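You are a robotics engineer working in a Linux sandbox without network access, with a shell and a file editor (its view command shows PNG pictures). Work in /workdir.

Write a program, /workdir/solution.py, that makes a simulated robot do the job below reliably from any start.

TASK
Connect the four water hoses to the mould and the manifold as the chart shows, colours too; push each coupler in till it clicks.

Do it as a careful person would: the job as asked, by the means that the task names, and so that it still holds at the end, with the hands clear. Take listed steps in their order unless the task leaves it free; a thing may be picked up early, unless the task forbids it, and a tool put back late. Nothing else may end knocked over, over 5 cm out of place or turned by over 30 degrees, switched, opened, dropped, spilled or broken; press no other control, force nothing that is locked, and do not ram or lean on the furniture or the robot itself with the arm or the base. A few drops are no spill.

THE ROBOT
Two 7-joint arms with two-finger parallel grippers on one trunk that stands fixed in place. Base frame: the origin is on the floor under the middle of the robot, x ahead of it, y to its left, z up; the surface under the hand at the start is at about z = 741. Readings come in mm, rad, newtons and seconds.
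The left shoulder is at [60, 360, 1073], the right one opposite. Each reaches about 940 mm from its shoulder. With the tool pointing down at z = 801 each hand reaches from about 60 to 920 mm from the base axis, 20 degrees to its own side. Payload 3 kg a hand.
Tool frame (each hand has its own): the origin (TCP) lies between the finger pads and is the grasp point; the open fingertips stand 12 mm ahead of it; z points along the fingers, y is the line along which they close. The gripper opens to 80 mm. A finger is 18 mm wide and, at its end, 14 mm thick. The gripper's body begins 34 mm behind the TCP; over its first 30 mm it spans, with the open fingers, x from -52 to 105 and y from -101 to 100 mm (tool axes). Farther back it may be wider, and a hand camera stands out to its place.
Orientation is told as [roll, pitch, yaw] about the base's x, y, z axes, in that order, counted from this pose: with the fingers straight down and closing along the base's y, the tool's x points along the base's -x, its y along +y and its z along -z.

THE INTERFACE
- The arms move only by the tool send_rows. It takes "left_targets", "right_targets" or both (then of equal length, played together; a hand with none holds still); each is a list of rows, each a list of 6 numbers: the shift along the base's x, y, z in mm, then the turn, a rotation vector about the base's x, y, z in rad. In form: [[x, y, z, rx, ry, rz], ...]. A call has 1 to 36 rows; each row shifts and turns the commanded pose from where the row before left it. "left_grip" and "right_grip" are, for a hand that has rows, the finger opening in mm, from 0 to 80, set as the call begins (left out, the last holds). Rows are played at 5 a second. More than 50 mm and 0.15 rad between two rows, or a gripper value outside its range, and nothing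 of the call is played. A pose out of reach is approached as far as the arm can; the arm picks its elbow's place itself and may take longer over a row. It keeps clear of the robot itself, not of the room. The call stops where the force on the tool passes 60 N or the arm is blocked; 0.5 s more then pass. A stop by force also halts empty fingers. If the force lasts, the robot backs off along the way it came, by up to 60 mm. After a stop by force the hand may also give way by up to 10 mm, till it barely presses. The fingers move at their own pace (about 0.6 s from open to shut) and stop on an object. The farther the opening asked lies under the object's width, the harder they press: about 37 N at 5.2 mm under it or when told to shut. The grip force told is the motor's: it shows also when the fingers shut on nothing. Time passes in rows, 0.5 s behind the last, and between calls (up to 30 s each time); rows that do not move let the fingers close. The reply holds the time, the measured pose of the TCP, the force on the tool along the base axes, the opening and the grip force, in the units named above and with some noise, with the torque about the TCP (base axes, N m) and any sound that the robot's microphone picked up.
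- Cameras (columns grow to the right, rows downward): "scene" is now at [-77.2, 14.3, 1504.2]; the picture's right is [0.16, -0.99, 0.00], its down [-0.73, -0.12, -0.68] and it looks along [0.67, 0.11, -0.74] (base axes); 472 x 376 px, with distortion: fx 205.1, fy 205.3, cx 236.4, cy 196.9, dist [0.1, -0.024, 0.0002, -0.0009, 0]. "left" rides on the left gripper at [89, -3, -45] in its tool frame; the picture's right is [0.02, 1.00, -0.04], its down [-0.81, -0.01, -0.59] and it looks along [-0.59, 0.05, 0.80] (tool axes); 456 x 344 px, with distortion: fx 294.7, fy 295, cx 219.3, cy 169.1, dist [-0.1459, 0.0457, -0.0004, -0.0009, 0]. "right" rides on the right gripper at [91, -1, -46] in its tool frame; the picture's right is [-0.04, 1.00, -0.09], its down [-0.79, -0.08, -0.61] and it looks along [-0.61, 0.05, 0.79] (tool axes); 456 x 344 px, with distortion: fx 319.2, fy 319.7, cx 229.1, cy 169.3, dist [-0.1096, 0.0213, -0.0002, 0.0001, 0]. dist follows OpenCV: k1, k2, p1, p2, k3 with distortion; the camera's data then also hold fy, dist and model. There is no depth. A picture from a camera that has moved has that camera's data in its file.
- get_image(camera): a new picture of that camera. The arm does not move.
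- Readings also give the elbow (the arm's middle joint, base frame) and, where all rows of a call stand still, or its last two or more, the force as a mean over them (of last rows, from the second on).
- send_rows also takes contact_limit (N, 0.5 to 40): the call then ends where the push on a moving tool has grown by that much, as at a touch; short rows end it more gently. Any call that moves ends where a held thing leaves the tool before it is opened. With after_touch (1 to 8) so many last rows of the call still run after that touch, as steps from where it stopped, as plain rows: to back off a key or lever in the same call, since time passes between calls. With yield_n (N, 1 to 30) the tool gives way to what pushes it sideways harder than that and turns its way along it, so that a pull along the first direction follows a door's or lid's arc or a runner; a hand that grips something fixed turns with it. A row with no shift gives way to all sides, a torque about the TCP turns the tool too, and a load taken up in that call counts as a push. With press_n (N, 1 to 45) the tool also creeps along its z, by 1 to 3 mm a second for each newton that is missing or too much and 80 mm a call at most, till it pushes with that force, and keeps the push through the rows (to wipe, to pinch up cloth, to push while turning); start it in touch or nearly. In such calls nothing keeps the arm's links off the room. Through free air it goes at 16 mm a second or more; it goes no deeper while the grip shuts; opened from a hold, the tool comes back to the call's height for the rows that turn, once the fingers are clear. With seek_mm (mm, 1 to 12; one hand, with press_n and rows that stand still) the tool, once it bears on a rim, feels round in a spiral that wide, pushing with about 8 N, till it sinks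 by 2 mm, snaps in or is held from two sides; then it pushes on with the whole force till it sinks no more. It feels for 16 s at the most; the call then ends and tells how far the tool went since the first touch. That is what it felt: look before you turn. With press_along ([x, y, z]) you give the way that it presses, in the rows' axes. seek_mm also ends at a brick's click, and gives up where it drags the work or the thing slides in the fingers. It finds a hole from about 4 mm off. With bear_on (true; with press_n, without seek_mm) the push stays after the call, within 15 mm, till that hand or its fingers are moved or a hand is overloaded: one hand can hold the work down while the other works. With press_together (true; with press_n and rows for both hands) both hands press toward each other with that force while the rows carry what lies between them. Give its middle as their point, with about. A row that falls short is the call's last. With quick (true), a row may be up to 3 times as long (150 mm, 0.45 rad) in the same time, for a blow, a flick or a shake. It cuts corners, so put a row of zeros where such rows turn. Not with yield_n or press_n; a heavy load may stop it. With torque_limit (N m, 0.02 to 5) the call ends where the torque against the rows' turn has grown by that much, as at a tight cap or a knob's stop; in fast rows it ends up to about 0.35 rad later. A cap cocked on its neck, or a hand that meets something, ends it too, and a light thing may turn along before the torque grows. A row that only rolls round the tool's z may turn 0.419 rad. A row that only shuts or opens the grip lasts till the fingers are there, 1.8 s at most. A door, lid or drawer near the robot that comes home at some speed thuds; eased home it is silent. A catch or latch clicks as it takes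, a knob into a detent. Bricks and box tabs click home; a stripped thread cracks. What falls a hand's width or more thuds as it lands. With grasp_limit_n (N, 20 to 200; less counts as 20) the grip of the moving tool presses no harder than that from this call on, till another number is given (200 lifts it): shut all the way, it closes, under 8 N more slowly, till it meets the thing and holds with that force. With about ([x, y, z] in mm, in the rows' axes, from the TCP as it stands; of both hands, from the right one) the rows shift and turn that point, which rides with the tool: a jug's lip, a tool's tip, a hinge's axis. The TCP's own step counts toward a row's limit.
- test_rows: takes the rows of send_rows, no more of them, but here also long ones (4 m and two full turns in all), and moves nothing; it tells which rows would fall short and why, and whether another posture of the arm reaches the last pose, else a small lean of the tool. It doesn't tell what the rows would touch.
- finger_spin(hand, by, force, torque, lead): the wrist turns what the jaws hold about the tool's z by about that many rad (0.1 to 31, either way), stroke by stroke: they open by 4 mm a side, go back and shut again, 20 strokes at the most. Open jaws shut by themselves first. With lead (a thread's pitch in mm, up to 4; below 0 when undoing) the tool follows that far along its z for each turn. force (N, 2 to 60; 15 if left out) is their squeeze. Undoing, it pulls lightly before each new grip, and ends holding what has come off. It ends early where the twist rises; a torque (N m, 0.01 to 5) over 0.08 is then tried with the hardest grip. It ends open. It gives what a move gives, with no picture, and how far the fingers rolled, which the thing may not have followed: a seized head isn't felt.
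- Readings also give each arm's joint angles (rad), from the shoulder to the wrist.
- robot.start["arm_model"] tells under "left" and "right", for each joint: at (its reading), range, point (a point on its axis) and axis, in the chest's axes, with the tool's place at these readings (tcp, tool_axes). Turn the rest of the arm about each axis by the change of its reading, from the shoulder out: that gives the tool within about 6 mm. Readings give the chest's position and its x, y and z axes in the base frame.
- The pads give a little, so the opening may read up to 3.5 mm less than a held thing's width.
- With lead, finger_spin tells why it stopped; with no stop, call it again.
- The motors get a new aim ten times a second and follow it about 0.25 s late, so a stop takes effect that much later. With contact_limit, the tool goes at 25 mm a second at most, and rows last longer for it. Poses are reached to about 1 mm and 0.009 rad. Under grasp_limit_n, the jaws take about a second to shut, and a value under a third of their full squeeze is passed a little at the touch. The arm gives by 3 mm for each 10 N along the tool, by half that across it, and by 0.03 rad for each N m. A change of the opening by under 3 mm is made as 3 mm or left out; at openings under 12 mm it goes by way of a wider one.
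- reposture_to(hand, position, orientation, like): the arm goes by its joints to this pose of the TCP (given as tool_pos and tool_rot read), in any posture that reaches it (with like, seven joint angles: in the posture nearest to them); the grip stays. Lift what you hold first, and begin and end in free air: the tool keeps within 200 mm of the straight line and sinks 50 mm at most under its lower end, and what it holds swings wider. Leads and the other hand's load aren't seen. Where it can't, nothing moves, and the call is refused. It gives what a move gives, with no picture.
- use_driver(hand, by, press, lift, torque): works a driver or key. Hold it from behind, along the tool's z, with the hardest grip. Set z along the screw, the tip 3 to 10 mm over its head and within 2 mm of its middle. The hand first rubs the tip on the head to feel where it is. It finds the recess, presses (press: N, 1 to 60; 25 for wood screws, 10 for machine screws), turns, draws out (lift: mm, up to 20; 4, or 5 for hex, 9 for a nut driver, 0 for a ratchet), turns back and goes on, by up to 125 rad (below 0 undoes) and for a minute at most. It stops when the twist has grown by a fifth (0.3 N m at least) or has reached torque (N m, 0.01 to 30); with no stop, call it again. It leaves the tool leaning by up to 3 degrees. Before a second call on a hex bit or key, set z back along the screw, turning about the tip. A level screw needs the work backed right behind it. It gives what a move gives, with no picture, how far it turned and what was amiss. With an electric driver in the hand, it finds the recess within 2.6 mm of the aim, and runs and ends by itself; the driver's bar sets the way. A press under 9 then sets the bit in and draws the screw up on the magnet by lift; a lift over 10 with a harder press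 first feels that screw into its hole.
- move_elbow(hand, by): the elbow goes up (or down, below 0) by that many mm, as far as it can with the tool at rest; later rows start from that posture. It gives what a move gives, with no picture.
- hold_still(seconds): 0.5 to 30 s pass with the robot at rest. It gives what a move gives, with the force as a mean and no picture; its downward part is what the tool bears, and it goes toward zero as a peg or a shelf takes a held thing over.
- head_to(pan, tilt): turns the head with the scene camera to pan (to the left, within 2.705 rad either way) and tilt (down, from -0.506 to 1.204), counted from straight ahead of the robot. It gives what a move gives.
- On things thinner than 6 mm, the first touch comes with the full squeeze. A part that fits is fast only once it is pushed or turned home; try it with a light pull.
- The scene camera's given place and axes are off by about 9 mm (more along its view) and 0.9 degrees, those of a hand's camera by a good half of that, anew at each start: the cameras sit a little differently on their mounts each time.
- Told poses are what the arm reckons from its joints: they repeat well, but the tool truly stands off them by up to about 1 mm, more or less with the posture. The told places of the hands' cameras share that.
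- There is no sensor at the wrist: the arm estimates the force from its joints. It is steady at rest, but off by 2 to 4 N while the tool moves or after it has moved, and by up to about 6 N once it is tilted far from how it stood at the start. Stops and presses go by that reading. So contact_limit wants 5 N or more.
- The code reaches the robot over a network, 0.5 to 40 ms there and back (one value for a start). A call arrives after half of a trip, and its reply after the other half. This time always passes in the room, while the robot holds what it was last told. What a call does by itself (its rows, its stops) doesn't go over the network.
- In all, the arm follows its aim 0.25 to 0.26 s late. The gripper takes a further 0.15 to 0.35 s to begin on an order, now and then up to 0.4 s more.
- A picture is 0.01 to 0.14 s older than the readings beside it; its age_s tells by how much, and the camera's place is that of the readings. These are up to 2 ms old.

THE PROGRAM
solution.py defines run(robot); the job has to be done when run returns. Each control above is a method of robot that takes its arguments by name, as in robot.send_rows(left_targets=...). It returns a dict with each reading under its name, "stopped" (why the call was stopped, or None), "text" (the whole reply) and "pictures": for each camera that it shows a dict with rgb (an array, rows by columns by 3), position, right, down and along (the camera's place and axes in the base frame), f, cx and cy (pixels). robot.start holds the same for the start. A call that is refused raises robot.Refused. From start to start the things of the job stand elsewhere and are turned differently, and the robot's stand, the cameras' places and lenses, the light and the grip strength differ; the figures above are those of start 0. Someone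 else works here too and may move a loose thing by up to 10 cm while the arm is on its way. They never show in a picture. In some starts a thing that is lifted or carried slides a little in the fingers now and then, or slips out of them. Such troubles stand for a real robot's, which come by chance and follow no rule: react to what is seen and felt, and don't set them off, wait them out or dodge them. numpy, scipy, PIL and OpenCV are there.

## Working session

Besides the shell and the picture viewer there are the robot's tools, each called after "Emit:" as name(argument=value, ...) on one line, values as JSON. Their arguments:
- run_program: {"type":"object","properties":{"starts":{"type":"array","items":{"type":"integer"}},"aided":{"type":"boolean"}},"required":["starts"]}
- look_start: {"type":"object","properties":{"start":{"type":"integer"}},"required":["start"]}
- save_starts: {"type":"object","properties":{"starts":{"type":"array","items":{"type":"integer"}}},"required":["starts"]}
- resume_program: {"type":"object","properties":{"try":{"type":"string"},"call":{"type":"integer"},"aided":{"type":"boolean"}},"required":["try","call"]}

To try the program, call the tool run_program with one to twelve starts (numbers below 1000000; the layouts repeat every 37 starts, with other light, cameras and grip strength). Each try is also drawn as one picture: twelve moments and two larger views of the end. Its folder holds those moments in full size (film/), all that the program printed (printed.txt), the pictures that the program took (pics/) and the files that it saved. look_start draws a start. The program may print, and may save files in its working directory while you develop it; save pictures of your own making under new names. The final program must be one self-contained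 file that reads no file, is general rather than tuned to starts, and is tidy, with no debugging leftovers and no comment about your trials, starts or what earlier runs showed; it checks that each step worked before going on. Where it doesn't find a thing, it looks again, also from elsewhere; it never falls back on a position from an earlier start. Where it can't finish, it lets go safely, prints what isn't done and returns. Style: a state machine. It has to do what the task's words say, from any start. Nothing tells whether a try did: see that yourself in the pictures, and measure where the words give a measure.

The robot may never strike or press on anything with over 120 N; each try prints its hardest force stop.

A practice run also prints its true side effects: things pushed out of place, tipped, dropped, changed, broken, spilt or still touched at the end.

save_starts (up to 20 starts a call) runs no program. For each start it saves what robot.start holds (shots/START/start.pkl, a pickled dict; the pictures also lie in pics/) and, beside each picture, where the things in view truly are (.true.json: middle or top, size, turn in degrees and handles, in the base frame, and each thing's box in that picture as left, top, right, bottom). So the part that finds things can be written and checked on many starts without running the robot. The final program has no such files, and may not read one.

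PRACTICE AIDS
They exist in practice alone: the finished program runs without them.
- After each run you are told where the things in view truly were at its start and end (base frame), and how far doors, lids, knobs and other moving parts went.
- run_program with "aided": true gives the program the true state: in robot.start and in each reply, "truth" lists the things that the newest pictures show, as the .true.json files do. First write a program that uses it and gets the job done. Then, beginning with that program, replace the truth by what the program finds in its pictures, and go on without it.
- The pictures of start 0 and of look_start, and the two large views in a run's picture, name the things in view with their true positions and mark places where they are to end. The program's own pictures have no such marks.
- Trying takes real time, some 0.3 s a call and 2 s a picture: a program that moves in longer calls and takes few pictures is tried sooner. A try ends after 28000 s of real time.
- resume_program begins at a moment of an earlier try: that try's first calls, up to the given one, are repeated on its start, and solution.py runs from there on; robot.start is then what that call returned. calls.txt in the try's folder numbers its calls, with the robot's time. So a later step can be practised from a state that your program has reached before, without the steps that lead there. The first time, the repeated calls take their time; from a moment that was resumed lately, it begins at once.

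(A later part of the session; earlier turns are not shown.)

View /workdir/v/m.png

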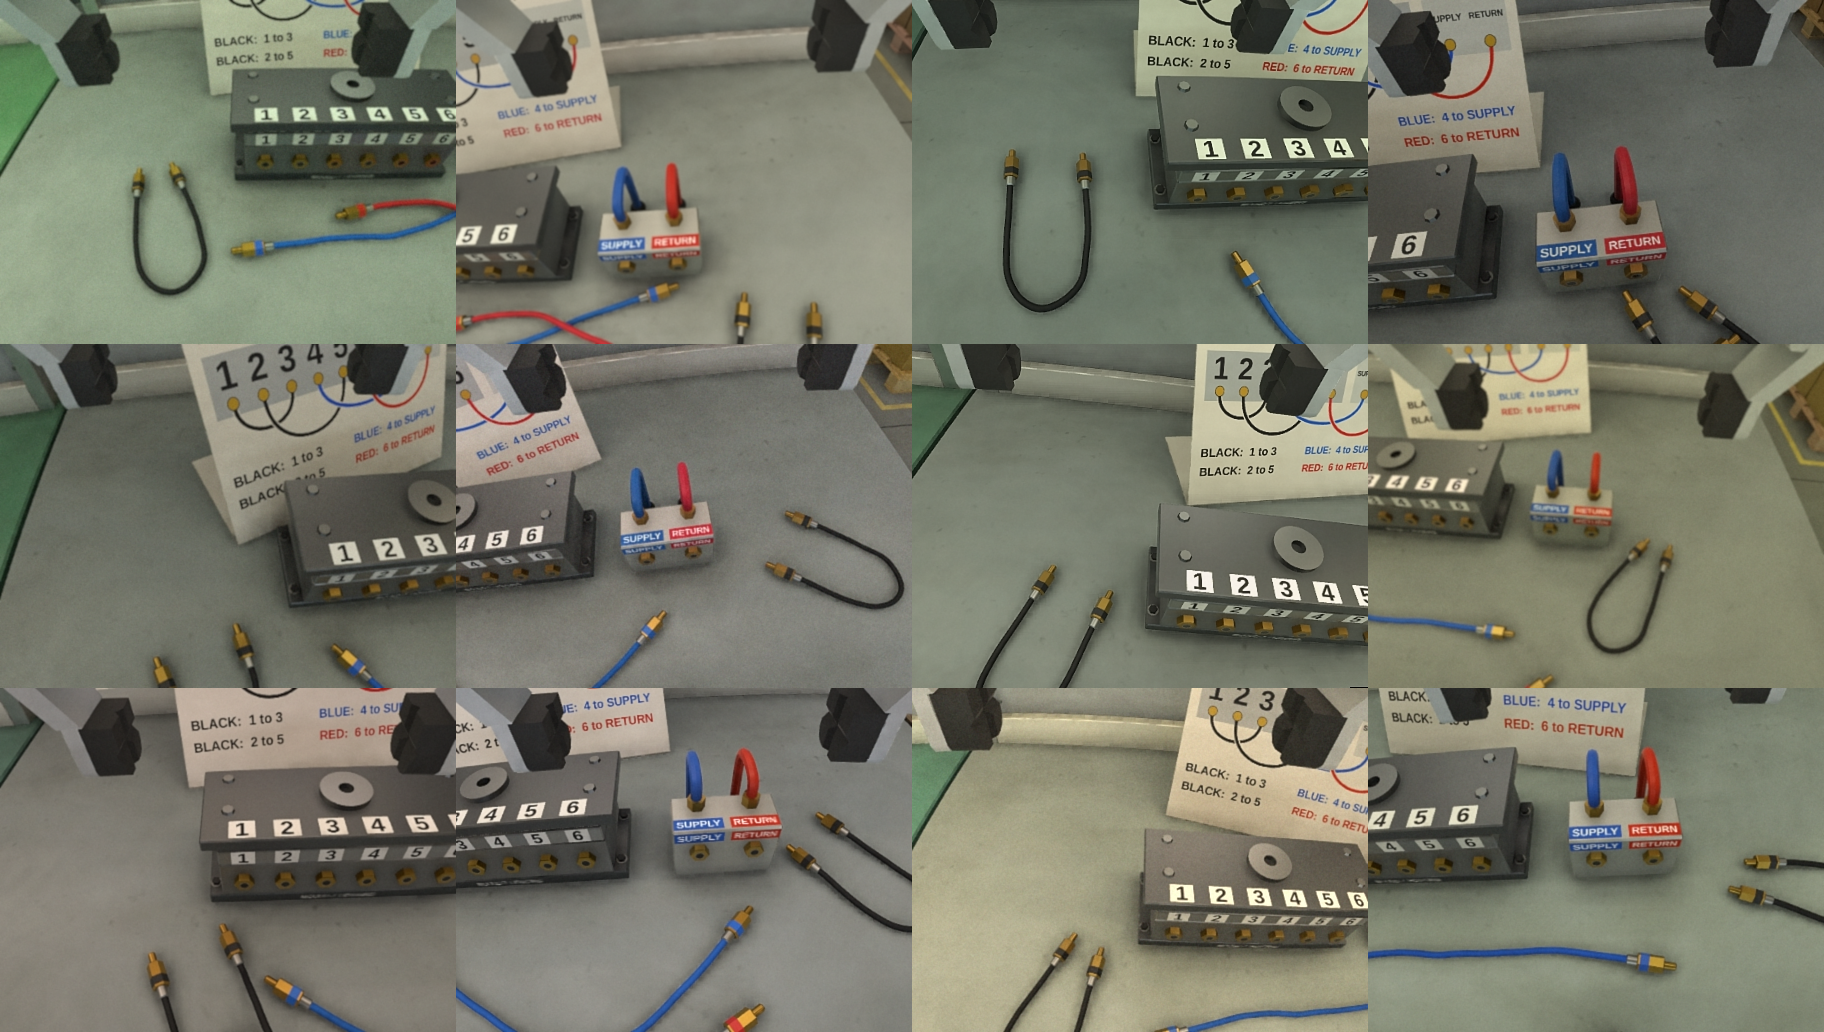

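```bash
cd /workdir; cat > mont.py <<'E'
import pickle,sys,cv2,numpy as np
def up(a,s): return cv2.resize(a,None,fx=s,fy=s,interpolation=cv2.INTER_CUBIC)
ims=[]
for s in [12, 13, 14, 15, 16, 17, 18, 19, 20, 21, 22, 23, 37, 38, 74, 111]:
    d=pickle.load(open(f'shots/{s}/start.pkl','rb'))
    a=d['pictures']['scene']['rgb']
    ims.append(up(a[60:270,100:380],1.7))
m=np.vstack([np.hstack(ims[i*4:i*4+4]) for i in range(4)])
cv2.imwrite('v/m.png',m[...,::-1])
E
python3 mont.py; python3 - <<'E'
import json,glob
for s in list(range(24))+[37,38,74,111]:
    seen={}
    for f in glob.glob(f'/workdir/shots/{s}/pics/*.true.json'):
        for t in json.load(open(f))['things']: seen[(t['name'],tuple(t.get('centre',t.get('top',[]))))]=t
    print(s)
    for k,t in sorted(seen.items()):
        if 'coupler' in k[0]: print('   ',k[0][:5],t['centre'],t['size'],t['yaw'],t['tilt'],t['foot_top_z'])
        if 'chart' in k[0]: print('   ',t)
E
```

```text
0
    black [628.0, -343.0, 749.0] [20.0, 17.0, 51.0] -103.0 90 [741.0, 758.0]
    black [649.0, -255.0, 749.0] [20.0, 17.0, 51.0] -103.0 90 [741.0, 758.0]
    black [704.0, 462.0, 749.0] [20.0, 17.0, 51.0] -82.0 90 [741.0, 758.0]
    black [717.0, 402.0, 749.0] [20.0, 17.0, 51.0] -62.0 90 [741.0, 758.0]
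    blue  [595.0, 289.0, 749.0] [20.0, 17.0, 51.0] 7.0 90 [741.0, 758.0]
    blue  [683.0, -149.0, 749.0] [20.0, 17.0, 51.0] -164.0 90 [741.0, 758.0]
    red h [576.0, -290.0, 750.0] [20.0, 17.0, 51.0] 176.0 85 [739.0, 761.0]
    red h [646.0, 145.0, 749.0] [20.0, 17.0, 51.0] 13.0 90 [741.0, 758.0]
1
    black [627.0, -281.0, 752.0] [20.0, 17.0, 51.0] -65.0 93 [742.0, 762.0]
    black [629.0, -350.0, 751.0] [20.0, 17.0, 51.0] -46.0 90 [742.0, 760.0]
    black [709.0, 299.0, 751.0] [20.0, 17.0, 51.0] -83.0 90 [742.0, 760.0]
    black [715.0, 399.0, 751.0] [20.0, 17.0, 51.0] -83.0 90 [742.0, 760.0]
    blue  [559.0, -245.0, 751.0] [20.0, 17.0, 51.0] -142.0 90 [742.0, 760.0]
    blue  [569.0, 102.0, 751.0] [20.0, 17.0, 51.0] -65.0 90 [742.0, 760.0]
    red h [418.0, 42.0, 751.0] [20.0, 17.0, 51.0] 6.0 90 [742.0, 760.0]
    red h [578.0, -359.0, 751.0] [20.0, 17.0, 51.0] -152.0 90 [742.0, 760.0]
2
    black [540.0, 441.0, 755.0] [20.0, 17.0, 51.0] -63.0 90 [746.0, 764.0]
    black [580.0, 347.0, 755.0] [20.0, 17.0, 51.0] -71.0 90 [746.0, 764.0]
    black [630.0, -335.0, 755.0] [20.0, 17.0, 51.0] -32.0 90 [746.0, 764.0]
    black [719.0, -386.0, 755.0] [20.0, 17.0, 51.0] -32.0 90 [746.0, 764.0]
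    blue  [556.0, 219.0, 755.0] [20.0, 17.0, 51.0] -47.0 90 [746.0, 764.0]
    blue  [563.0, -140.0, 755.0] [20.0, 17.0, 51.0] -132.0 90 [746.0, 764.0]
    red h [388.0, -184.0, 755.0] [20.0, 17.0, 51.0] 173.0 90 [746.0, 764.0]
    red h [414.0, 264.0, 755.0] [20.0, 17.0, 51.0] 3.0 90 [746.0, 764.0]
    {'name': 'water chart', 'centre': [896.0, 196.0, 879.0], 'size': [421.0, 193.0, 266.0], 'yaw': -66.0, 'tilt': 0, 'foot_top_z': [746.0, 1012.0], 'box': [2, 143, 281, 356]}
3
    black [638.0, -511.0, 743.0] [20.0, 17.0, 51.0] -112.0 90 [735.0, 752.0]
    black [654.0, -465.0, 743.0] [20.0, 17.0, 51.0] -133.0 90 [735.0, 752.0]
    black [713.0, 163.0, 743.0] [20.0, 17.0, 51.0] -112.0 90 [735.0, 752.0]
    black [748.0, 246.0, 743.0] [20.0, 17.0, 51.0] -112.0 90 [735.0, 752.0]
    blue  [510.0, -247.0, 743.0] [20.0, 17.0, 51.0] 174.0 90 [735.0, 752.0]
    blue  [581.0, 194.0, 745.0] [20.0, 17.0, 51.0] -13.0 95 [734.0, 756.0]
    red h [437.0, -311.0, 743.0] [20.0, 17.0, 51.0] -143.0 90 [735.0, 752.0]
    red h [491.0, 62.0, 743.0] [20.0, 17.0, 51.0] -46.0 90 [735.0, 752.0]
4
    black [524.0, 410.0, 740.0] [20.0, 17.0, 51.0] -64.0 90 [732.0, 749.0]
    black [564.0, 329.0, 740.0] [20.0, 17.0, 51.0] -64.0 90 [732.0, 749.0]
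    black [665.0, -206.0, 740.0] [20.0, 17.0, 51.0] -52.0 90 [732.0, 749.0]
    black [728.0, -266.0, 740.0] [20.0, 17.0, 51.0] -50.0 90 [732.0, 749.0]
    blue  [509.0, 265.0, 740.0] [20.0, 17.0, 51.0] -30.0 90 [732.0, 749.0]
    blue  [569.0, -109.0, 740.0] [20.0, 17.0, 51.0] -130.0 90 [732.0, 749.0]
    red h [448.0, 304.0, 740.0] [20.0, 17.0, 51.0] -27.0 90 [732.0, 749.0]
    red h [458.0, -101.0, 740.0] [20.0, 17.0, 51.0] -147.0 90 [732.0, 749.0]
5
    black [663.0, -347.0, 750.0] [20.0, 17.0, 51.0] -23.0 90 [741.0, 759.0]
    black [685.0, 319.0, 750.0] [20.0, 17.0, 51.0] -103.0 90 [741.0, 759.0]
    black [707.0, -380.0, 750.0] [20.0, 17.0, 51.0] -5.0 90 [741.0, 759.0]
    black [708.0, 364.0, 750.0] [20.0, 17.0, 51.0] -118.0 90 [741.0, 759.0]
    blue  [588.0, -215.0, 750.0] [20.0, 17.0, 51.0] 167.0 90 [741.0, 759.0]
    blue  [592.0, 229.0, 750.0] [20.0, 17.0, 51.0] 13.0 90 [741.0, 759.0]
    red h [470.0, 271.0, 750.0] [20.0, 17.0, 51.0] -14.0 90 [741.0, 759.0]
    red h [504.0, -154.0, 750.0] [20.0, 17.0, 51.0] -150.0 90 [741.0, 759.0]
6
    black [552.0, -381.0, 751.0] [20.0, 17.0, 51.0] -79.0 90 [742.0, 759.0]
    black [564.0, -422.0, 751.0] [20.0, 17.0, 51.0] -61.0 90 [742.0, 759.0]
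    black [661.0, 359.0, 751.0] [20.0, 17.0, 51.0] -70.0 90 [742.0, 759.0]
    black [682.0, 243.0, 751.0] [20.0, 17.0, 51.0] -78.0 90 [742.0, 759.0]
    blue  [464.0, 156.0, 751.0] [20.0, 17.0, 51.0] -16.0 90 [742.0, 759.0]
    blue  [517.0, -270.0, 751.0] [20.0, 17.0, 51.0] -155.0 90 [742.0, 759.0]
    red h [528.0, -131.0, 751.0] [20.0, 17.0, 51.0] -176.0 90 [742.0, 759.0]
    red h [578.0, 311.0, 751.0] [20.0, 17.0, 51.0] -12.0 90 [742.0, 759.0]
7
    black [797.0, -359.0, 753.0] [20.0, 17.0, 51.0] -111.0 90 [744.0, 761.0]
    black [800.0, 411.0, 753.0] [20.0, 17.0, 51.0] -79.0 90 [744.0, 761.0]
    black [818.0, 322.0, 753.0] [20.0, 17.0, 51.0] -79.0 90 [744.0, 761.0]
    black [859.0, -290.0, 753.0] [20.0, 17.0, 51.0] -117.0 90 [744.0, 761.0]
    blue  [673.0, -35.0, 753.0] [20.0, 17.0, 51.0] 129.0 90 [744.0, 761.0]
    blue  [686.0, 345.0, 753.0] [20.0, 17.0, 51.0] 54.0 86 [743.0, 764.0]
    red h [537.0, 316.0, 753.0] [20.0, 17.0, 51.0] -16.0 90 [744.0, 761.0]
    red h [552.0, -99.0, 753.0] [20.0, 17.0, 51.0] -151.0 90 [744.0, 761.0]
8
    black [583.0, -286.0, 747.0] [20.0, 17.0, 51.0] -67.0 90 [739.0, 756.0]
    black [629.0, -400.0, 747.0] [20.0, 17.0, 51.0] -78.0 90 [739.0, 756.0]
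    black [661.0, 346.0, 747.0] [20.0, 17.0, 51.0] -143.0 90 [739.0, 756.0]
    black [710.0, 375.0, 747.0] [20.0, 17.0, 51.0] -153.0 90 [739.0, 756.0]
    blue  [569.0, 228.0, 747.0] [20.0, 17.0, 51.0] -22.0 90 [739.0, 756.0]
    blue  [620.0, -186.0, 747.0] [20.0, 17.0, 51.0] -143.0 90 [739.0, 756.0]
    red h [514.0, 245.0, 747.0] [20.0, 17.0, 51.0] -29.0 90 [739.0, 756.0]
    red h [542.0, -142.0, 747.0] [20.0, 17.0, 51.0] -135.0 90 [739.0, 756.0]
9
    black [715.0, 174.0, 751.0] [20.0, 17.0, 51.0] -133.0 90 [742.0, 759.0]
    black [748.0, -498.0, 751.0] [20.0, 17.0, 51.0] -106.0 90 [742.0, 759.0]
    black [758.0, -379.0, 751.0] [20.0, 17.0, 51.0] -92.0 90 [742.0, 759.0]
    black [787.0, 334.0, 751.0] [20.0, 17.0, 51.0] -95.0 90 [742.0, 759.0]
    blue  [671.0, -346.0, 751.0] [20.0, 17.0, 51.0] -168.0 90 [742.0, 759.0]
    blue  [689.0, 96.0, 751.0] [20.0, 17.0, 51.0] -8.0 90 [742.0, 759.0]
    red h [598.0, 148.0, 751.0] [20.0, 17.0, 51.0] -6.0 90 [742.0, 759.0]
    red h [605.0, -298.0, 751.0] [20.0, 17.0, 51.0] -172.0 90 [742.0, 759.0]
10
    black [747.0, 292.0, 755.0] [20.0, 17.0, 51.0] -149.0 90 [746.0, 764.0]
    black [780.0, -518.0, 755.0] [20.0, 17.0, 51.0] -146.0 90 [746.0, 764.0]
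    black [803.0, 345.0, 755.0] [20.0, 17.0, 51.0] -159.0 90 [746.0, 764.0]
    black [835.0, -481.0, 755.0] [20.0, 17.0, 51.0] -159.0 90 [746.0, 764.0]
    blue  [594.0, -283.0, 755.0] [20.0, 17.0, 51.0] 169.0 90 [746.0, 764.0]
    blue  [657.0, 159.0, 755.0] [20.0, 17.0, 51.0] -16.0 90 [746.0, 764.0]
    red h [447.0, -211.0, 755.0] [20.0, 17.0, 51.0] 148.0 90 [746.0, 764.0]
    red h [488.0, 215.0, 755.0] [20.0, 17.0, 51.0] 20.0 90 [746.0, 764.0]
11
    black [680.0, 336.0, 751.0] [20.0, 17.0, 51.0] -53.0 90 [742.0, 760.0]
    black [734.0, 263.0, 751.0] [20.0, 17.0, 51.0] -53.0 90 [742.0, 760.0]
    black [757.0, -465.0, 751.0] [20.0, 17.0, 51.0] -62.0 90 [742.0, 760.0]
    black [800.0, -493.0, 751.0] [20.0, 17.0, 51.0] -43.0 90 [742.0, 760.0]
    blue  [615.0, 233.0, 752.0] [20.0, 17.0, 51.0] 4.0 86 [741.0, 762.0]
    blue  [704.0, -190.0, 751.0] [20.0, 17.0, 51.0] -145.0 90 [742.0, 760.0]
    red h [522.0, 197.0, 751.0] [20.0, 17.0, 51.0] -28.0 90 [742.0, 760.0]
    red h [536.0, -202.0, 751.0] [20.0, 17.0, 51.0] -137.0 90 [742.0, 760.0]
12
    black [630.0, 409.0, 745.0] [20.0, 17.0, 51.0] -50.0 90 [736.0, 754.0]
    black [679.0, -405.0, 745.0] [20.0, 17.0, 51.0] -121.0 90 [736.0, 754.0]
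    black [689.0, 350.0, 745.0] [20.0, 17.0, 51.0] -49.0 90 [736.0, 754.0]
    black [712.0, -237.0, 745.0] [20.0, 17.0, 51.0] -86.0 90 [736.0, 754.0]
    blue  [507.0, -204.0, 745.0] [20.0, 17.0, 51.0] -174.0 90 [736.0, 754.0]
    blue  [573.0, 226.0, 745.0] [20.0, 17.0, 51.0] -29.0 90 [736.0, 754.0]
    red h [417.0, 263.0, 745.0] [20.0, 17.0, 51.0] 37.0 90 [736.0, 754.0]
    red h [615.0, -138.0, 745.0] [20.0, 17.0, 51.0] -161.0 90 [736.0, 754.0]
13
    black [628.0, -364.0, 746.0] [20.0, 17.0, 51.0] -43.0 90 [737.0, 754.0]
    black [722.0, -432.0, 746.0] [20.0, 17.0, 51.0] -53.0 90 [737.0, 754.0]
    black [831.0, 242.0, 746.0] [20.0, 17.0, 51.0] -105.0 90 [737.0, 754.0]
    black [869.0, 290.0, 746.0] [20.0, 17.0, 51.0] -118.0 90 [737.0, 754.0]
    blue  [570.0, -314.0, 746.0] [20.0, 17.0, 51.0] 152.0 90 [737.0, 754.0]
    blue  [733.0, 104.0, 746.0] [20.0, 17.0, 51.0] -16.0 90 [737.0, 754.0]
    red h [529.0, -276.0, 746.0] [20.0, 17.0, 51.0] -165.0 90 [737.0, 754.0]
    red h [554.0, 156.0, 746.0] [20.0, 17.0, 51.0] -20.0 90 [737.0, 754.0]
14
    black [692.0, 307.0, 752.0] [20.0, 17.0, 51.0] -70.0 90 [744.0, 761.0]
    black [723.0, 223.0, 752.0] [20.0, 17.0, 51.0] -70.0 90 [744.0, 761.0]
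    black [741.0, -376.0, 752.0] [20.0, 17.0, 51.0] -55.0 90 [744.0, 761.0]
    black [798.0, -451.0, 752.0] [20.0, 17.0, 51.0] -57.0 90 [744.0, 761.0]
    blue  [688.0, -262.0, 752.0] [20.0, 17.0, 51.0] -164.0 90 [744.0, 761.0]
    blue  [783.0, 143.0, 752.0] [20.0, 17.0, 51.0] -31.0 90 [744.0, 761.0]
    red h [565.0, 232.0, 753.0] [20.0, 17.0, 51.0] -12.0 86 [743.0, 763.0]
    red h [577.0, -207.0, 752.0] [20.0, 17.0, 51.0] -170.0 90 [744.0, 761.0]
15
    black [523.0, -502.0, 750.0] [20.0, 17.0, 51.0] -109.0 90 [742.0, 759.0]
    black [561.0, -416.0, 750.0] [20.0, 17.0, 51.0] -107.0 90 [742.0, 759.0]
    black [609.0, 302.0, 750.0] [20.0, 17.0, 51.0] -81.0 90 [742.0, 759.0]
    black [624.0, 213.0, 750.0] [20.0, 17.0, 51.0] -79.0 90 [742.0, 759.0]
    blue  [504.0, -189.0, 750.0] [20.0, 17.0, 51.0] -170.0 90 [742.0, 759.0]
    blue  [520.0, 231.0, 751.0] [20.0, 17.0, 51.0] -30.0 86 [741.0, 762.0]
    red h [459.0, -324.0, 750.0] [20.0, 17.0, 51.0] 178.0 90 [742.0, 759.0]
    red h [515.0, 117.0, 750.0] [20.0, 17.0, 51.0] -9.0 90 [742.0, 759.0]
    {'name': 'water chart', 'centre': [882.0, -108.0, 880.0], 'size': [436.0, 200.0, 275.0], 'yaw': -97.0, 'tilt': 0, 'foot_top_z': [742.0, 1017.0], 'box': [-6, 225, 193, 353]}
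16
    black [623.0, -264.0, 756.0] [20.0, 17.0, 51.0] -64.0 90 [748.0, 765.0]
    black [677.0, -362.0, 756.0] [20.0, 17.0, 51.0] -69.0 90 [748.0, 765.0]
    black [719.0, 306.0, 756.0] [20.0, 17.0, 51.0] -124.0 90 [748.0, 765.0]
    black [756.0, 423.0, 756.0] [20.0, 17.0, 51.0] -111.0 90 [748.0, 765.0]
    blue  [469.0, 258.0, 756.0] [20.0, 17.0, 51.0] -28.0 90 [748.0, 765.0]
    blue  [529.0, -112.0, 756.0] [20.0, 17.0, 51.0] -123.0 90 [748.0, 765.0]
    red h [409.0, -160.0, 756.0] [20.0, 17.0, 51.0] -163.0 90 [748.0, 765.0]
    red h [443.0, 260.0, 756.0] [20.0, 17.0, 51.0] -29.0 90 [748.0, 765.0]
17
    black [806.0, 358.0, 751.0] [20.0, 17.0, 51.0] -73.0 90 [743.0, 760.0]
    black [818.0, 301.0, 751.0] [20.0, 17.0, 51.0] -56.0 90 [743.0, 760.0]
    black [851.0, -337.0, 751.0] [20.0, 17.0, 51.0] -66.0 90 [743.0, 760.0]
    black [889.0, -439.0, 751.0] [20.0, 17.0, 51.0] -78.0 90 [743.0, 760.0]
    blue  [679.0, -221.0, 751.0] [20.0, 17.0, 51.0] -144.0 90 [743.0, 760.0]
    blue  [689.0, 176.0, 751.0] [20.0, 17.0, 51.0] -33.0 90 [743.0, 760.0]
    red h [520.0, 213.0, 751.0] [20.0, 17.0, 51.0] -5.0 90 [743.0, 760.0]
    red h [557.0, -229.0, 751.0] [20.0, 17.0, 51.0] -163.0 90 [743.0, 760.0]
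18
    black [643.0, -579.0, 740.0] [20.0, 17.0, 51.0] -160.0 90 [731.0, 749.0]
    black [710.0, 162.0, 740.0] [20.0, 17.0, 51.0] -97.0 90 [731.0, 749.0]
    black [724.0, 209.0, 740.0] [20.0, 17.0, 51.0] -120.0 90 [731.0, 749.0]
    black [772.0, -531.0, 740.0] [20.0, 17.0, 51.0] -138.0 90 [731.0, 749.0]
    blue  [592.0, -369.0, 740.0] [20.0, 17.0, 51.0] -164.0 90 [731.0, 749.0]
    blue  [632.0, 52.0, 740.0] [20.0, 17.0, 51.0] -28.0 90 [731.0, 749.0]
    red h [545.0, -481.0, 740.0] [20.0, 17.0, 51.0] 143.0 90 [731.0, 749.0]
    red h [678.0, -61.0, 740.0] [20.0, 17.0, 51.0] -1.0 90 [731.0, 749.0]
19
    black [424.0, -227.0, 740.0] [20.0, 17.0, 51.0] -26.0 90 [731.0, 749.0]
    black [494.0, -257.0, 740.0] [20.0, 17.0, 51.0] -24.0 90 [731.0, 749.0]
    black [710.0, 450.0, 740.0] [20.0, 17.0, 51.0] -62.0 90 [731.0, 749.0]
    black [736.0, 413.0, 740.0] [20.0, 17.0, 51.0] -42.0 90 [731.0, 749.0]
    blue  [379.0, -61.0, 740.0] [20.0, 17.0, 51.0] 179.0 90 [731.0, 749.0]
    blue  [490.0, 366.0, 740.0] [20.0, 17.0, 51.0] -25.0 90 [731.0, 749.0]
    red h [497.0, 281.0, 740.0] [20.0, 17.0, 51.0] -3.0 90 [731.0, 749.0]
    red h [527.0, -162.0, 740.0] [20.0, 17.0, 51.0] -165.0 90 [731.0, 749.0]
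20
    black [681.0, 171.0, 749.0] [20.0, 17.0, 51.0] -84.0 90 [741.0, 758.0]
    black [704.0, 103.0, 749.0] [20.0, 17.0, 51.0] -77.0 90 [741.0, 758.0]
    black [754.0, -353.0, 749.0] [20.0, 17.0, 51.0] -84.0 90 [741.0, 758.0]
    black [762.0, -464.0, 749.0] [20.0, 17.0, 51.0] -96.0 90 [741.0, 758.0]
    blue  [444.0, 195.0, 749.0] [20.0, 17.0, 51.0] 17.0 90 [741.0, 758.0]
    blue  [630.0, -209.0, 749.0] [20.0, 17.0, 51.0] -147.0 90 [741.0, 758.0]
    red h [509.0, -173.0, 749.0] [20.0, 17.0, 51.0] -170.0 90 [741.0, 758.0]
    red h [625.0, 242.0, 750.0] [20.0, 17.0, 51.0] -14.0 86 [740.0, 760.0]
21
    black [608.0, 294.0, 744.0] [20.0, 17.0, 51.0] -87.0 90 [736.0, 753.0]
    black [617.0, 205.0, 744.0] [20.0, 17.0, 51.0] -84.0 90 [736.0, 753.0]
    black [647.0, -497.0, 744.0] [20.0, 17.0, 51.0] -113.0 90 [736.0, 753.0]
    black [662.0, -384.0, 744.0] [20.0, 17.0, 51.0] -106.0 90 [736.0, 753.0]
    blue  [529.0, -293.0, 744.0] [20.0, 17.0, 51.0] -153.0 90 [736.0, 753.0]
    blue  [557.0, 114.0, 744.0] [20.0, 17.0, 51.0] -34.0 90 [736.0, 753.0]
    red h [509.0, 259.0, 745.0] [20.0, 17.0, 51.0] -28.0 86 [735.0, 755.0]
    red h [525.0, -148.0, 744.0] [20.0, 17.0, 51.0] -152.0 89 [735.0, 753.0]
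22
    black [639.0, 351.0, 739.0] [20.0, 17.0, 51.0] -76.0 90 [730.0, 748.0]
    black [661.0, 266.0, 739.0] [20.0, 17.0, 51.0] -85.0 90 [730.0, 748.0]
    black [784.0, -238.0, 739.0] [20.0, 17.0, 51.0] -63.0 90 [730.0, 748.0]
    black [840.0, -359.0, 739.0] [20.0, 17.0, 51.0] -79.0 90 [730.0, 748.0]
    blue  [595.0, 242.0, 739.0] [20.0, 17.0, 51.0] 12.0 90 [730.0, 748.0]
    blue  [698.0, -188.0, 739.0] [20.0, 17.0, 51.0] -153.0 90 [730.0, 748.0]
    red h [500.0, 265.0, 739.0] [20.0, 17.0, 51.0] 28.0 90 [730.0, 748.0]
    red h [568.0, -164.0, 739.0] [20.0, 17.0, 51.0] 164.0 90 [730.0, 748.0]
23
    black [625.0, 357.0, 742.0] [20.0, 17.0, 51.0] -82.0 90 [734.0, 751.0]
    black [634.0, -334.0, 742.0] [20.0, 17.0, 51.0] -108.0 90 [734.0, 751.0]
    black [643.0, 312.0, 742.0] [20.0, 17.0, 51.0] -60.0 90 [734.0, 751.0]
    black [656.0, -185.0, 742.0] [20.0, 17.0, 51.0] -85.0 90 [734.0, 751.0]
    blue  [613.0, -74.0, 742.0] [20.0, 17.0, 51.0] 141.0 90 [734.0, 751.0]
    blue  [706.0, 348.0, 742.0] [20.0, 17.0, 51.0] 6.0 90 [734.0, 751.0]
    red h [522.0, 311.0, 743.0] [20.0, 17.0, 51.0] 39.0 86 [733.0, 754.0]
    red h [646.0, -113.0, 744.0] [20.0, 17.0, 51.0] -177.0 83 [732.0, 756.0]
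37
    black [628.0, -343.0, 749.0] [20.0, 17.0, 51.0] -103.0 90 [741.0, 758.0]
    black [649.0, -255.0, 749.0] [20.0, 17.0, 51.0] -103.0 90 [741.0, 758.0]
    black [704.0, 461.0, 749.0] [20.0, 17.0, 51.0] -82.0 90 [741.0, 758.0]
    black [717.0, 402.0, 749.0] [20.0, 17.0, 51.0] -64.0 90 [741.0, 758.0]
    blue  [595.0, 289.0, 749.0] [20.0, 17.0, 51.0] 7.0 90 [741.0, 758.0]
    blue  [683.0, -149.0, 749.0] [20.0, 17.0, 51.0] -164.0 90 [741.0, 758.0]
    red h [566.0, -288.0, 750.0] [20.0, 17.0, 51.0] 165.0 85 [740.0, 761.0]
    red h [649.0, 149.0, 749.0] [20.0, 17.0, 51.0] 7.0 90 [741.0, 758.0]
38
    black [628.0, -281.0, 751.0] [20.0, 17.0, 51.0] -67.0 90 [742.0, 760.0]
    black [673.0, -369.0, 751.0] [20.0, 17.0, 51.0] -66.0 90 [742.0, 760.0]
    black [714.0, 298.0, 751.0] [20.0, 17.0, 51.0] -86.0 90 [742.0, 760.0]
    black [714.0, 399.0, 751.0] [20.0, 17.0, 51.0] -83.0 90 [742.0, 760.0]
    blue  [563.0, -249.0, 751.0] [20.0, 17.0, 51.0] -137.0 90 [742.0, 760.0]
    blue  [568.0, 116.0, 751.0] [20.0, 17.0, 51.0] -48.0 90 [742.0, 760.0]
    red h [419.0, 42.0, 751.0] [20.0, 17.0, 51.0] 8.0 90 [742.0, 760.0]
    red h [577.0, -365.0, 751.0] [20.0, 17.0, 51.0] -148.0 90 [742.0, 760.0]
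74
    black [628.0, -343.0, 749.0] [20.0, 17.0, 51.0] -103.0 90 [741.0, 758.0]
    black [649.0, -255.0, 749.0] [20.0, 17.0, 51.0] -103.0 90 [741.0, 758.0]
    black [704.0, 461.0, 749.0] [20.0, 17.0, 51.0] -82.0 90 [741.0, 758.0]
    black [718.0, 401.0, 749.0] [20.0, 17.0, 51.0] -65.0 90 [741.0, 758.0]
    blue  [595.0, 289.0, 749.0] [20.0, 17.0, 51.0] 7.0 90 [741.0, 758.0]
    blue  [683.0, -149.0, 749.0] [20.0, 17.0, 51.0] -164.0 90 [741.0, 758.0]
    red h [562.0, -286.0, 750.0] [20.0, 17.0, 51.0] 160.0 85 [739.0, 761.0]
    red h [650.0, 149.0, 749.0] [20.0, 17.0, 51.0] 6.0 90 [741.0, 758.0]
111
    black [628.0, -343.0, 749.0] [20.0, 17.0, 51.0] -103.0 90 [741.0, 758.0]
    black [649.0, -255.0, 749.0] [20.0, 17.0, 51.0] -103.0 90 [741.0, 758.0]
    black [704.0, 462.0, 749.0] [20.0, 17.0, 51.0] -82.0 90 [741.0, 758.0]
    black [718.0, 401.0, 749.0] [20.0, 17.0, 51.0] -65.0 90 [741.0, 758.0]
    blue  [595.0, 289.0, 749.0] [20.0, 17.0, 51.0] 7.0 90 [741.0, 758.0]
    blue  [683.0, -149.0, 749.0] [20.0, 17.0, 51.0] -164.0 90 [741.0, 758.0]
    red h [569.0, -288.0, 750.0] [20.0, 17.0, 51.0] 169.0 85 [739.0, 761.0]
    red h [650.0, 150.0, 749.0] [20.0, 17.0, 51.0] 6.0 90 [741.0, 758.0]
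```

View /workdir/v/m.png

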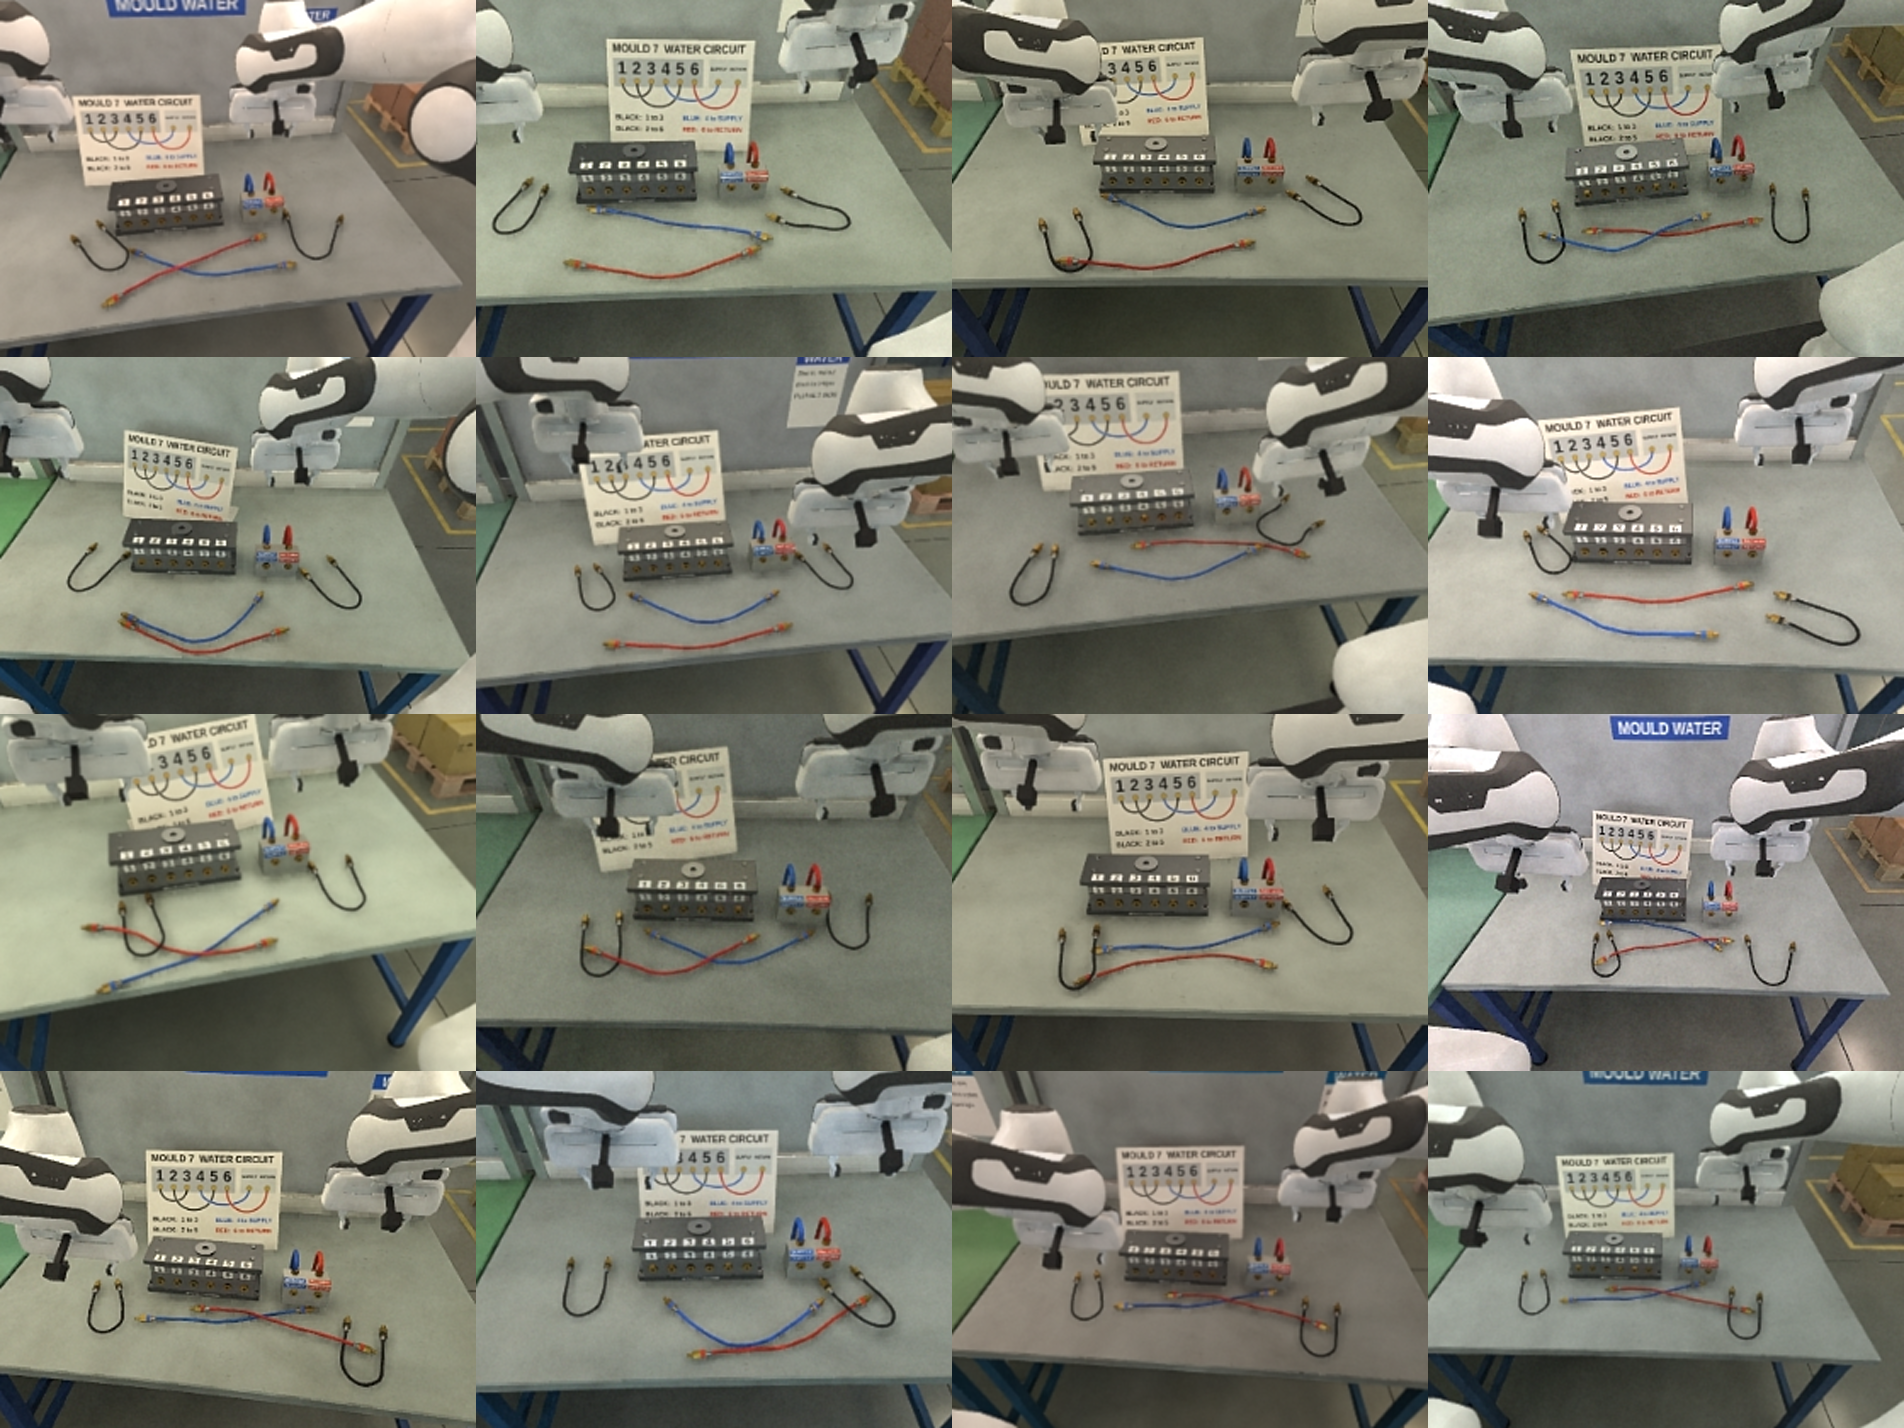

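```bash
cd /workdir; cat > base.py <<'E'
import numpy as np, cv2, pickle, time
from scipy.spatial.transform import Rotation as Rot
R0=np.diag([-1.,1.,-1.])
def rot(rpy): return Rot.from_euler('xyz',rpy).as_matrix()@R0
class Bot:
    def __init__(s,robot):
        s.r=robot; s.last=robot.start; s.n=0
    def pose(s,h): return np.array(s.last[h+'_tool_pos'],float), rot(s.last[h+'_tool_rot'])
    def move(s,h,p,R=None,step=45,ang=0.14,**kw):
        p0,Ra=s.pose(h)
        if R is None: R=Ra
        d=np.array(p,float)-p0; w=Rot.from_matrix(R@Ra.T).as_rotvec()
        n=int(max(1,np.ceil(np.linalg.norm(d)/step),np.ceil(np.linalg.norm(w)/ang)))
        rows=[list(map(float,np.r_[d/n,w/n]))]*n
        if 'grip' in kw: kw[h+'_grip']=kw.pop('grip')
        while rows:
            s.last=s.r.send_rows(**{h+'_targets':rows[:36]},**kw); rows=rows[36:]
            if s.last['stopped']: print('STOP',s.last['stopped']); break
        return s.last
    def pic(s,c,tag=''):
        r=s.r.get_image(camera=c)
        s.n+=1
        d={k:v for k,v in s.last.items() if k!='pictures'}
        d.update(r); d['cam']=c
        pickle.dump(d,open(f'p{s.n:03d}_{c}{tag}.pkl','wb'))
        return r
E
cat base.py > solution.py; cat >> solution.py <<'E'
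def run(robot):
    b=Bot(robot)
    r=b.move('left',[600,150,950]); print(r['text']); print(r.keys(), r['pictures'].keys())
    r=b.pic('left'); print(r['text'], r.keys())
    b.move('left',[640,200,860],rot([0,-0.3,0])); b.pic('left')
    b.move('left',[640,100,860],rot([0,-0.3,0])); b.pic('left')
    b.move('left',[660,200,820],rot([0,-0.5,0])); b.pic('left')
    b.move('left',[660,100,820],rot([0,-0.5,0])); b.pic('left')
    b.move('left',[670,0,820],rot([0,-0.5,0])); b.pic('left')
    b.move('left',[700,100,1000],rot([0,-0.6,0])); b.pic('left')
    b.move('left',[560,250,1000],rot([0,0,0]))
    b.move('right',[670,-130,820],rot([0,-0.5,0])); b.pic('right')
    b.move('right',[670,-200,820],rot([0,-0.5,0.3])); b.pic('right')
    b.move('right',[690,-130,880],rot([0,-0.1,0])); b.pic('right')
    b.move('right',[690,-30,850],rot([0,-0.2,1.3])); b.pic('right')
    b.move('right',[560,0,1080],rot([0,-0.6,1.57])); b.pic('right'); b.pic('scene')
    print(b.last['text'])
    b.move('left',[560,250,1000],rot([0,0,1.57])); b.pic('right')
    b.move('right',[560,-250,1080],rot([0,0,0]))
    b.move('left',[595,289,820],rot([0,0,np.radians(97)])); b.pic('left')
    b.move('left',[595,289,780],rot([0,0,np.radians(97)])); b.pic('left')
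    b.move('left',[595,289,756],rot([0,0,np.radians(97)]),grip=40); b.pic('left')
    r=b.move('left',[595,289,756],grip=0); b.pic('left'); print(r['text'])
    r=b.move('left',[595,289,850]); b.pic('left'); print(r['text'])
    r=b.move('left',[640,100,830],rot([0,0,0])); b.pic('left'); b.pic('scene'); print(r['text'])
E
```

```text
(no output)
```

Emit:
run_program(starts=[0], aided=true)

```text
start 0: the program ran to its end; ended at 35 s after 42 calls; force stops 0; side effects: ww blue hose a is still touched; picture: runs/003_start0/film.png
truly, at the start (base frame, mm): blue water hose middle [627.0, 68.0, 746.0]; blue hose coupler middle [595.0, 289.0, 749.0], turned 7.0 degrees; blue hose coupler middle [683.0, -149.0, 749.0], turned -164.0 degrees; red water hose middle [622.0, -71.0, 752.0]; red hose coupler middle [646.0, 145.0, 749.0], turned 13.0 degrees; red hose coupler middle [576.0, -290.0, 750.0], turned 176.0 degrees; black water hose middle [605.0, 400.0, 746.0]; black hose coupler middle [704.0, 462.0, 749.0], turned -82.0 degrees; black hose coupler middle [717.0, 402.0, 749.0], turned -62.0 degrees; black water hose middle [530.0, -274.0, 746.0]; black hose coupler middle [649.0, -255.0, 749.0], turned -103.0 degrees; black hose coupler middle [628.0, -343.0, 749.0], turned -103.0 degrees
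truly, at the end (base frame, mm): blue water hose middle [565.0, 0.0, 769.0]; blue hose coupler middle [641.0, 100.0, 824.0], turned -89.0 degrees; blue hose coupler middle [683.0, -151.0, 749.0], turned -134.0 degrees; red water hose middle [600.0, -68.0, 751.0]; red hose coupler middle [646.0, 151.0, 749.0], turned -7.0 degrees; red hose coupler middle [576.0, -290.0, 750.0], turned 176.0 degrees; black water hose middle [605.0, 400.0, 746.0]; black hose coupler middle [704.0, 462.0, 749.0], turned -82.0 degrees; black hose coupler middle [717.0, 402.0, 749.0], turned -62.0 degrees; black water hose middle [530.0, -274.0, 746.0]; black hose coupler middle [649.0, -255.0, 749.0], turned -103.0 degrees; black hose coupler middle [628.0, -343.0, 749.0], turned -103.0 degrees; water chart middle [1037.0, 156.0, 879.0], turned -84.0 degrees
chest axes: [[1.0, -0.0001, -0.0001], [0.0001, 1.0, -0.0001], [0.0001, 0.0001, 1.0]]
head pan, tilt: [0.162, 0.827]
clock: 30.9
left_tool_pos: [595.1, 289.6, 756.1]
left_tool_rot: [0.0, 0.003, 1.698]
left_force: [1.2, 0.5, 0.0]
left_wrist_torque: [0.04, 0.18, 0.06]
left_width: 18.6
left_grasp_force: 36.6
left_joint angles: [0.298, 0.579, -0.141, 2.21, 0.227, 0.367, 1.665]
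left_elbow: [294.0, 300.1, 1293.0]
right_tool_pos: [559.8, -249.3, 1079.7]
right_tool_rot: [-0.002, 0.0, -0.002]
right_force: [-0.4, -0.1, 0.0]
right_wrist_torque: [0.04, -0.05, 0.03]
right_width: 80.0
right_grasp_force: 0.0
right_joint angles: [-1.813, 0.234, 2.087, 2.169, -0.23, 1.101, 0.394]
right_elbow: [121.9, -410.0, 1390.0]
left joints allow a turn about the tool's z of: [6.283, -0.873]
chest position: [0.2, -0.0, 1073.0]
chest axes: [[1.0, 0.0, 0.0], [0.0, 1.0, 0.0], [0.0, 0.0, 1.0]]
head pan, tilt: [0.162, 0.827]
clock: 32.1
left_tool_pos: [594.8, 288.1, 849.1]
left_tool_rot: [0.003, 0.003, 1.698]
left_force: [2.4, -0.9, -1.5]
left_wrist_torque: [0.1, 0.26, 0.0]
left_width: 18.6
left_grasp_force: 36.9
left_joint angles: [0.361, 0.351, -0.22, 2.258, 0.15, 0.548, 1.724]
left_elbow: [238.1, 312.0, 1342.0]
right_tool_pos: [560.1, -249.3, 1079.6]
right_tool_rot: [-0.002, 0.0, -0.002]
right_force: [0.9, -0.6, 0.4]
right_wrist_torque: [0.14, 0.01, 0.04]
right_width: 80.0
right_grasp_force: 0.1
right_joint angles: [-1.812, 0.234, 2.087, 2.169, -0.23, 1.101, 0.394]
right_elbow: [121.9, -410.0, 1390.0]
left joints allow a turn about the tool's z of: [6.109, -0.873]
chest position: [0.5, -0.0, 1073.0]
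chest axes: [[1.0, 0.0, -0.0003], [0.0, 1.0, 0.0001], [0.0003, -0.0001, 1.0]]
head pan, tilt: [0.162, 0.827]
clock: 35.3
left_tool_pos: [641.2, 100.3, 830.4]
left_tool_rot: [-0.003, 0.002, 0.005]
left_force: [-0.1, 0.2, 0.1]
left_wrist_torque: [0.05, 0.08, 0.02]
left_width: 18.6
left_grasp_force: 37.1
left_joint angles: [0.29, 0.602, 0.136, 1.876, -0.117, 0.67, 0.499]
left_elbow: [293.0, 279.1, 1286.9]
right_tool_pos: [559.9, -249.4, 1079.7]
right_tool_rot: [-0.002, 0.0, -0.002]
right_force: [0.9, 0.3, -0.4]
right_wrist_torque: [0.06, -0.02, -0.02]
right_width: 80.0
right_grasp_force: 0.1
right_joint angles: [-1.812, 0.234, 2.087, 2.171, -0.23, 1.101, 0.394]
right_elbow: [121.9, -410.0, 1390.0]
left joints allow a turn about the tool's z of: [4.712, -2.269]
chest position: [0.2, -0.0, 1073.0]
chest axes: [[1.0, -0.0001, 0.0], [0.0001, 1.0, 0.0], [0.0, 0.0, 1.0]]
head pan, tilt: [0.162, 0.827]
```

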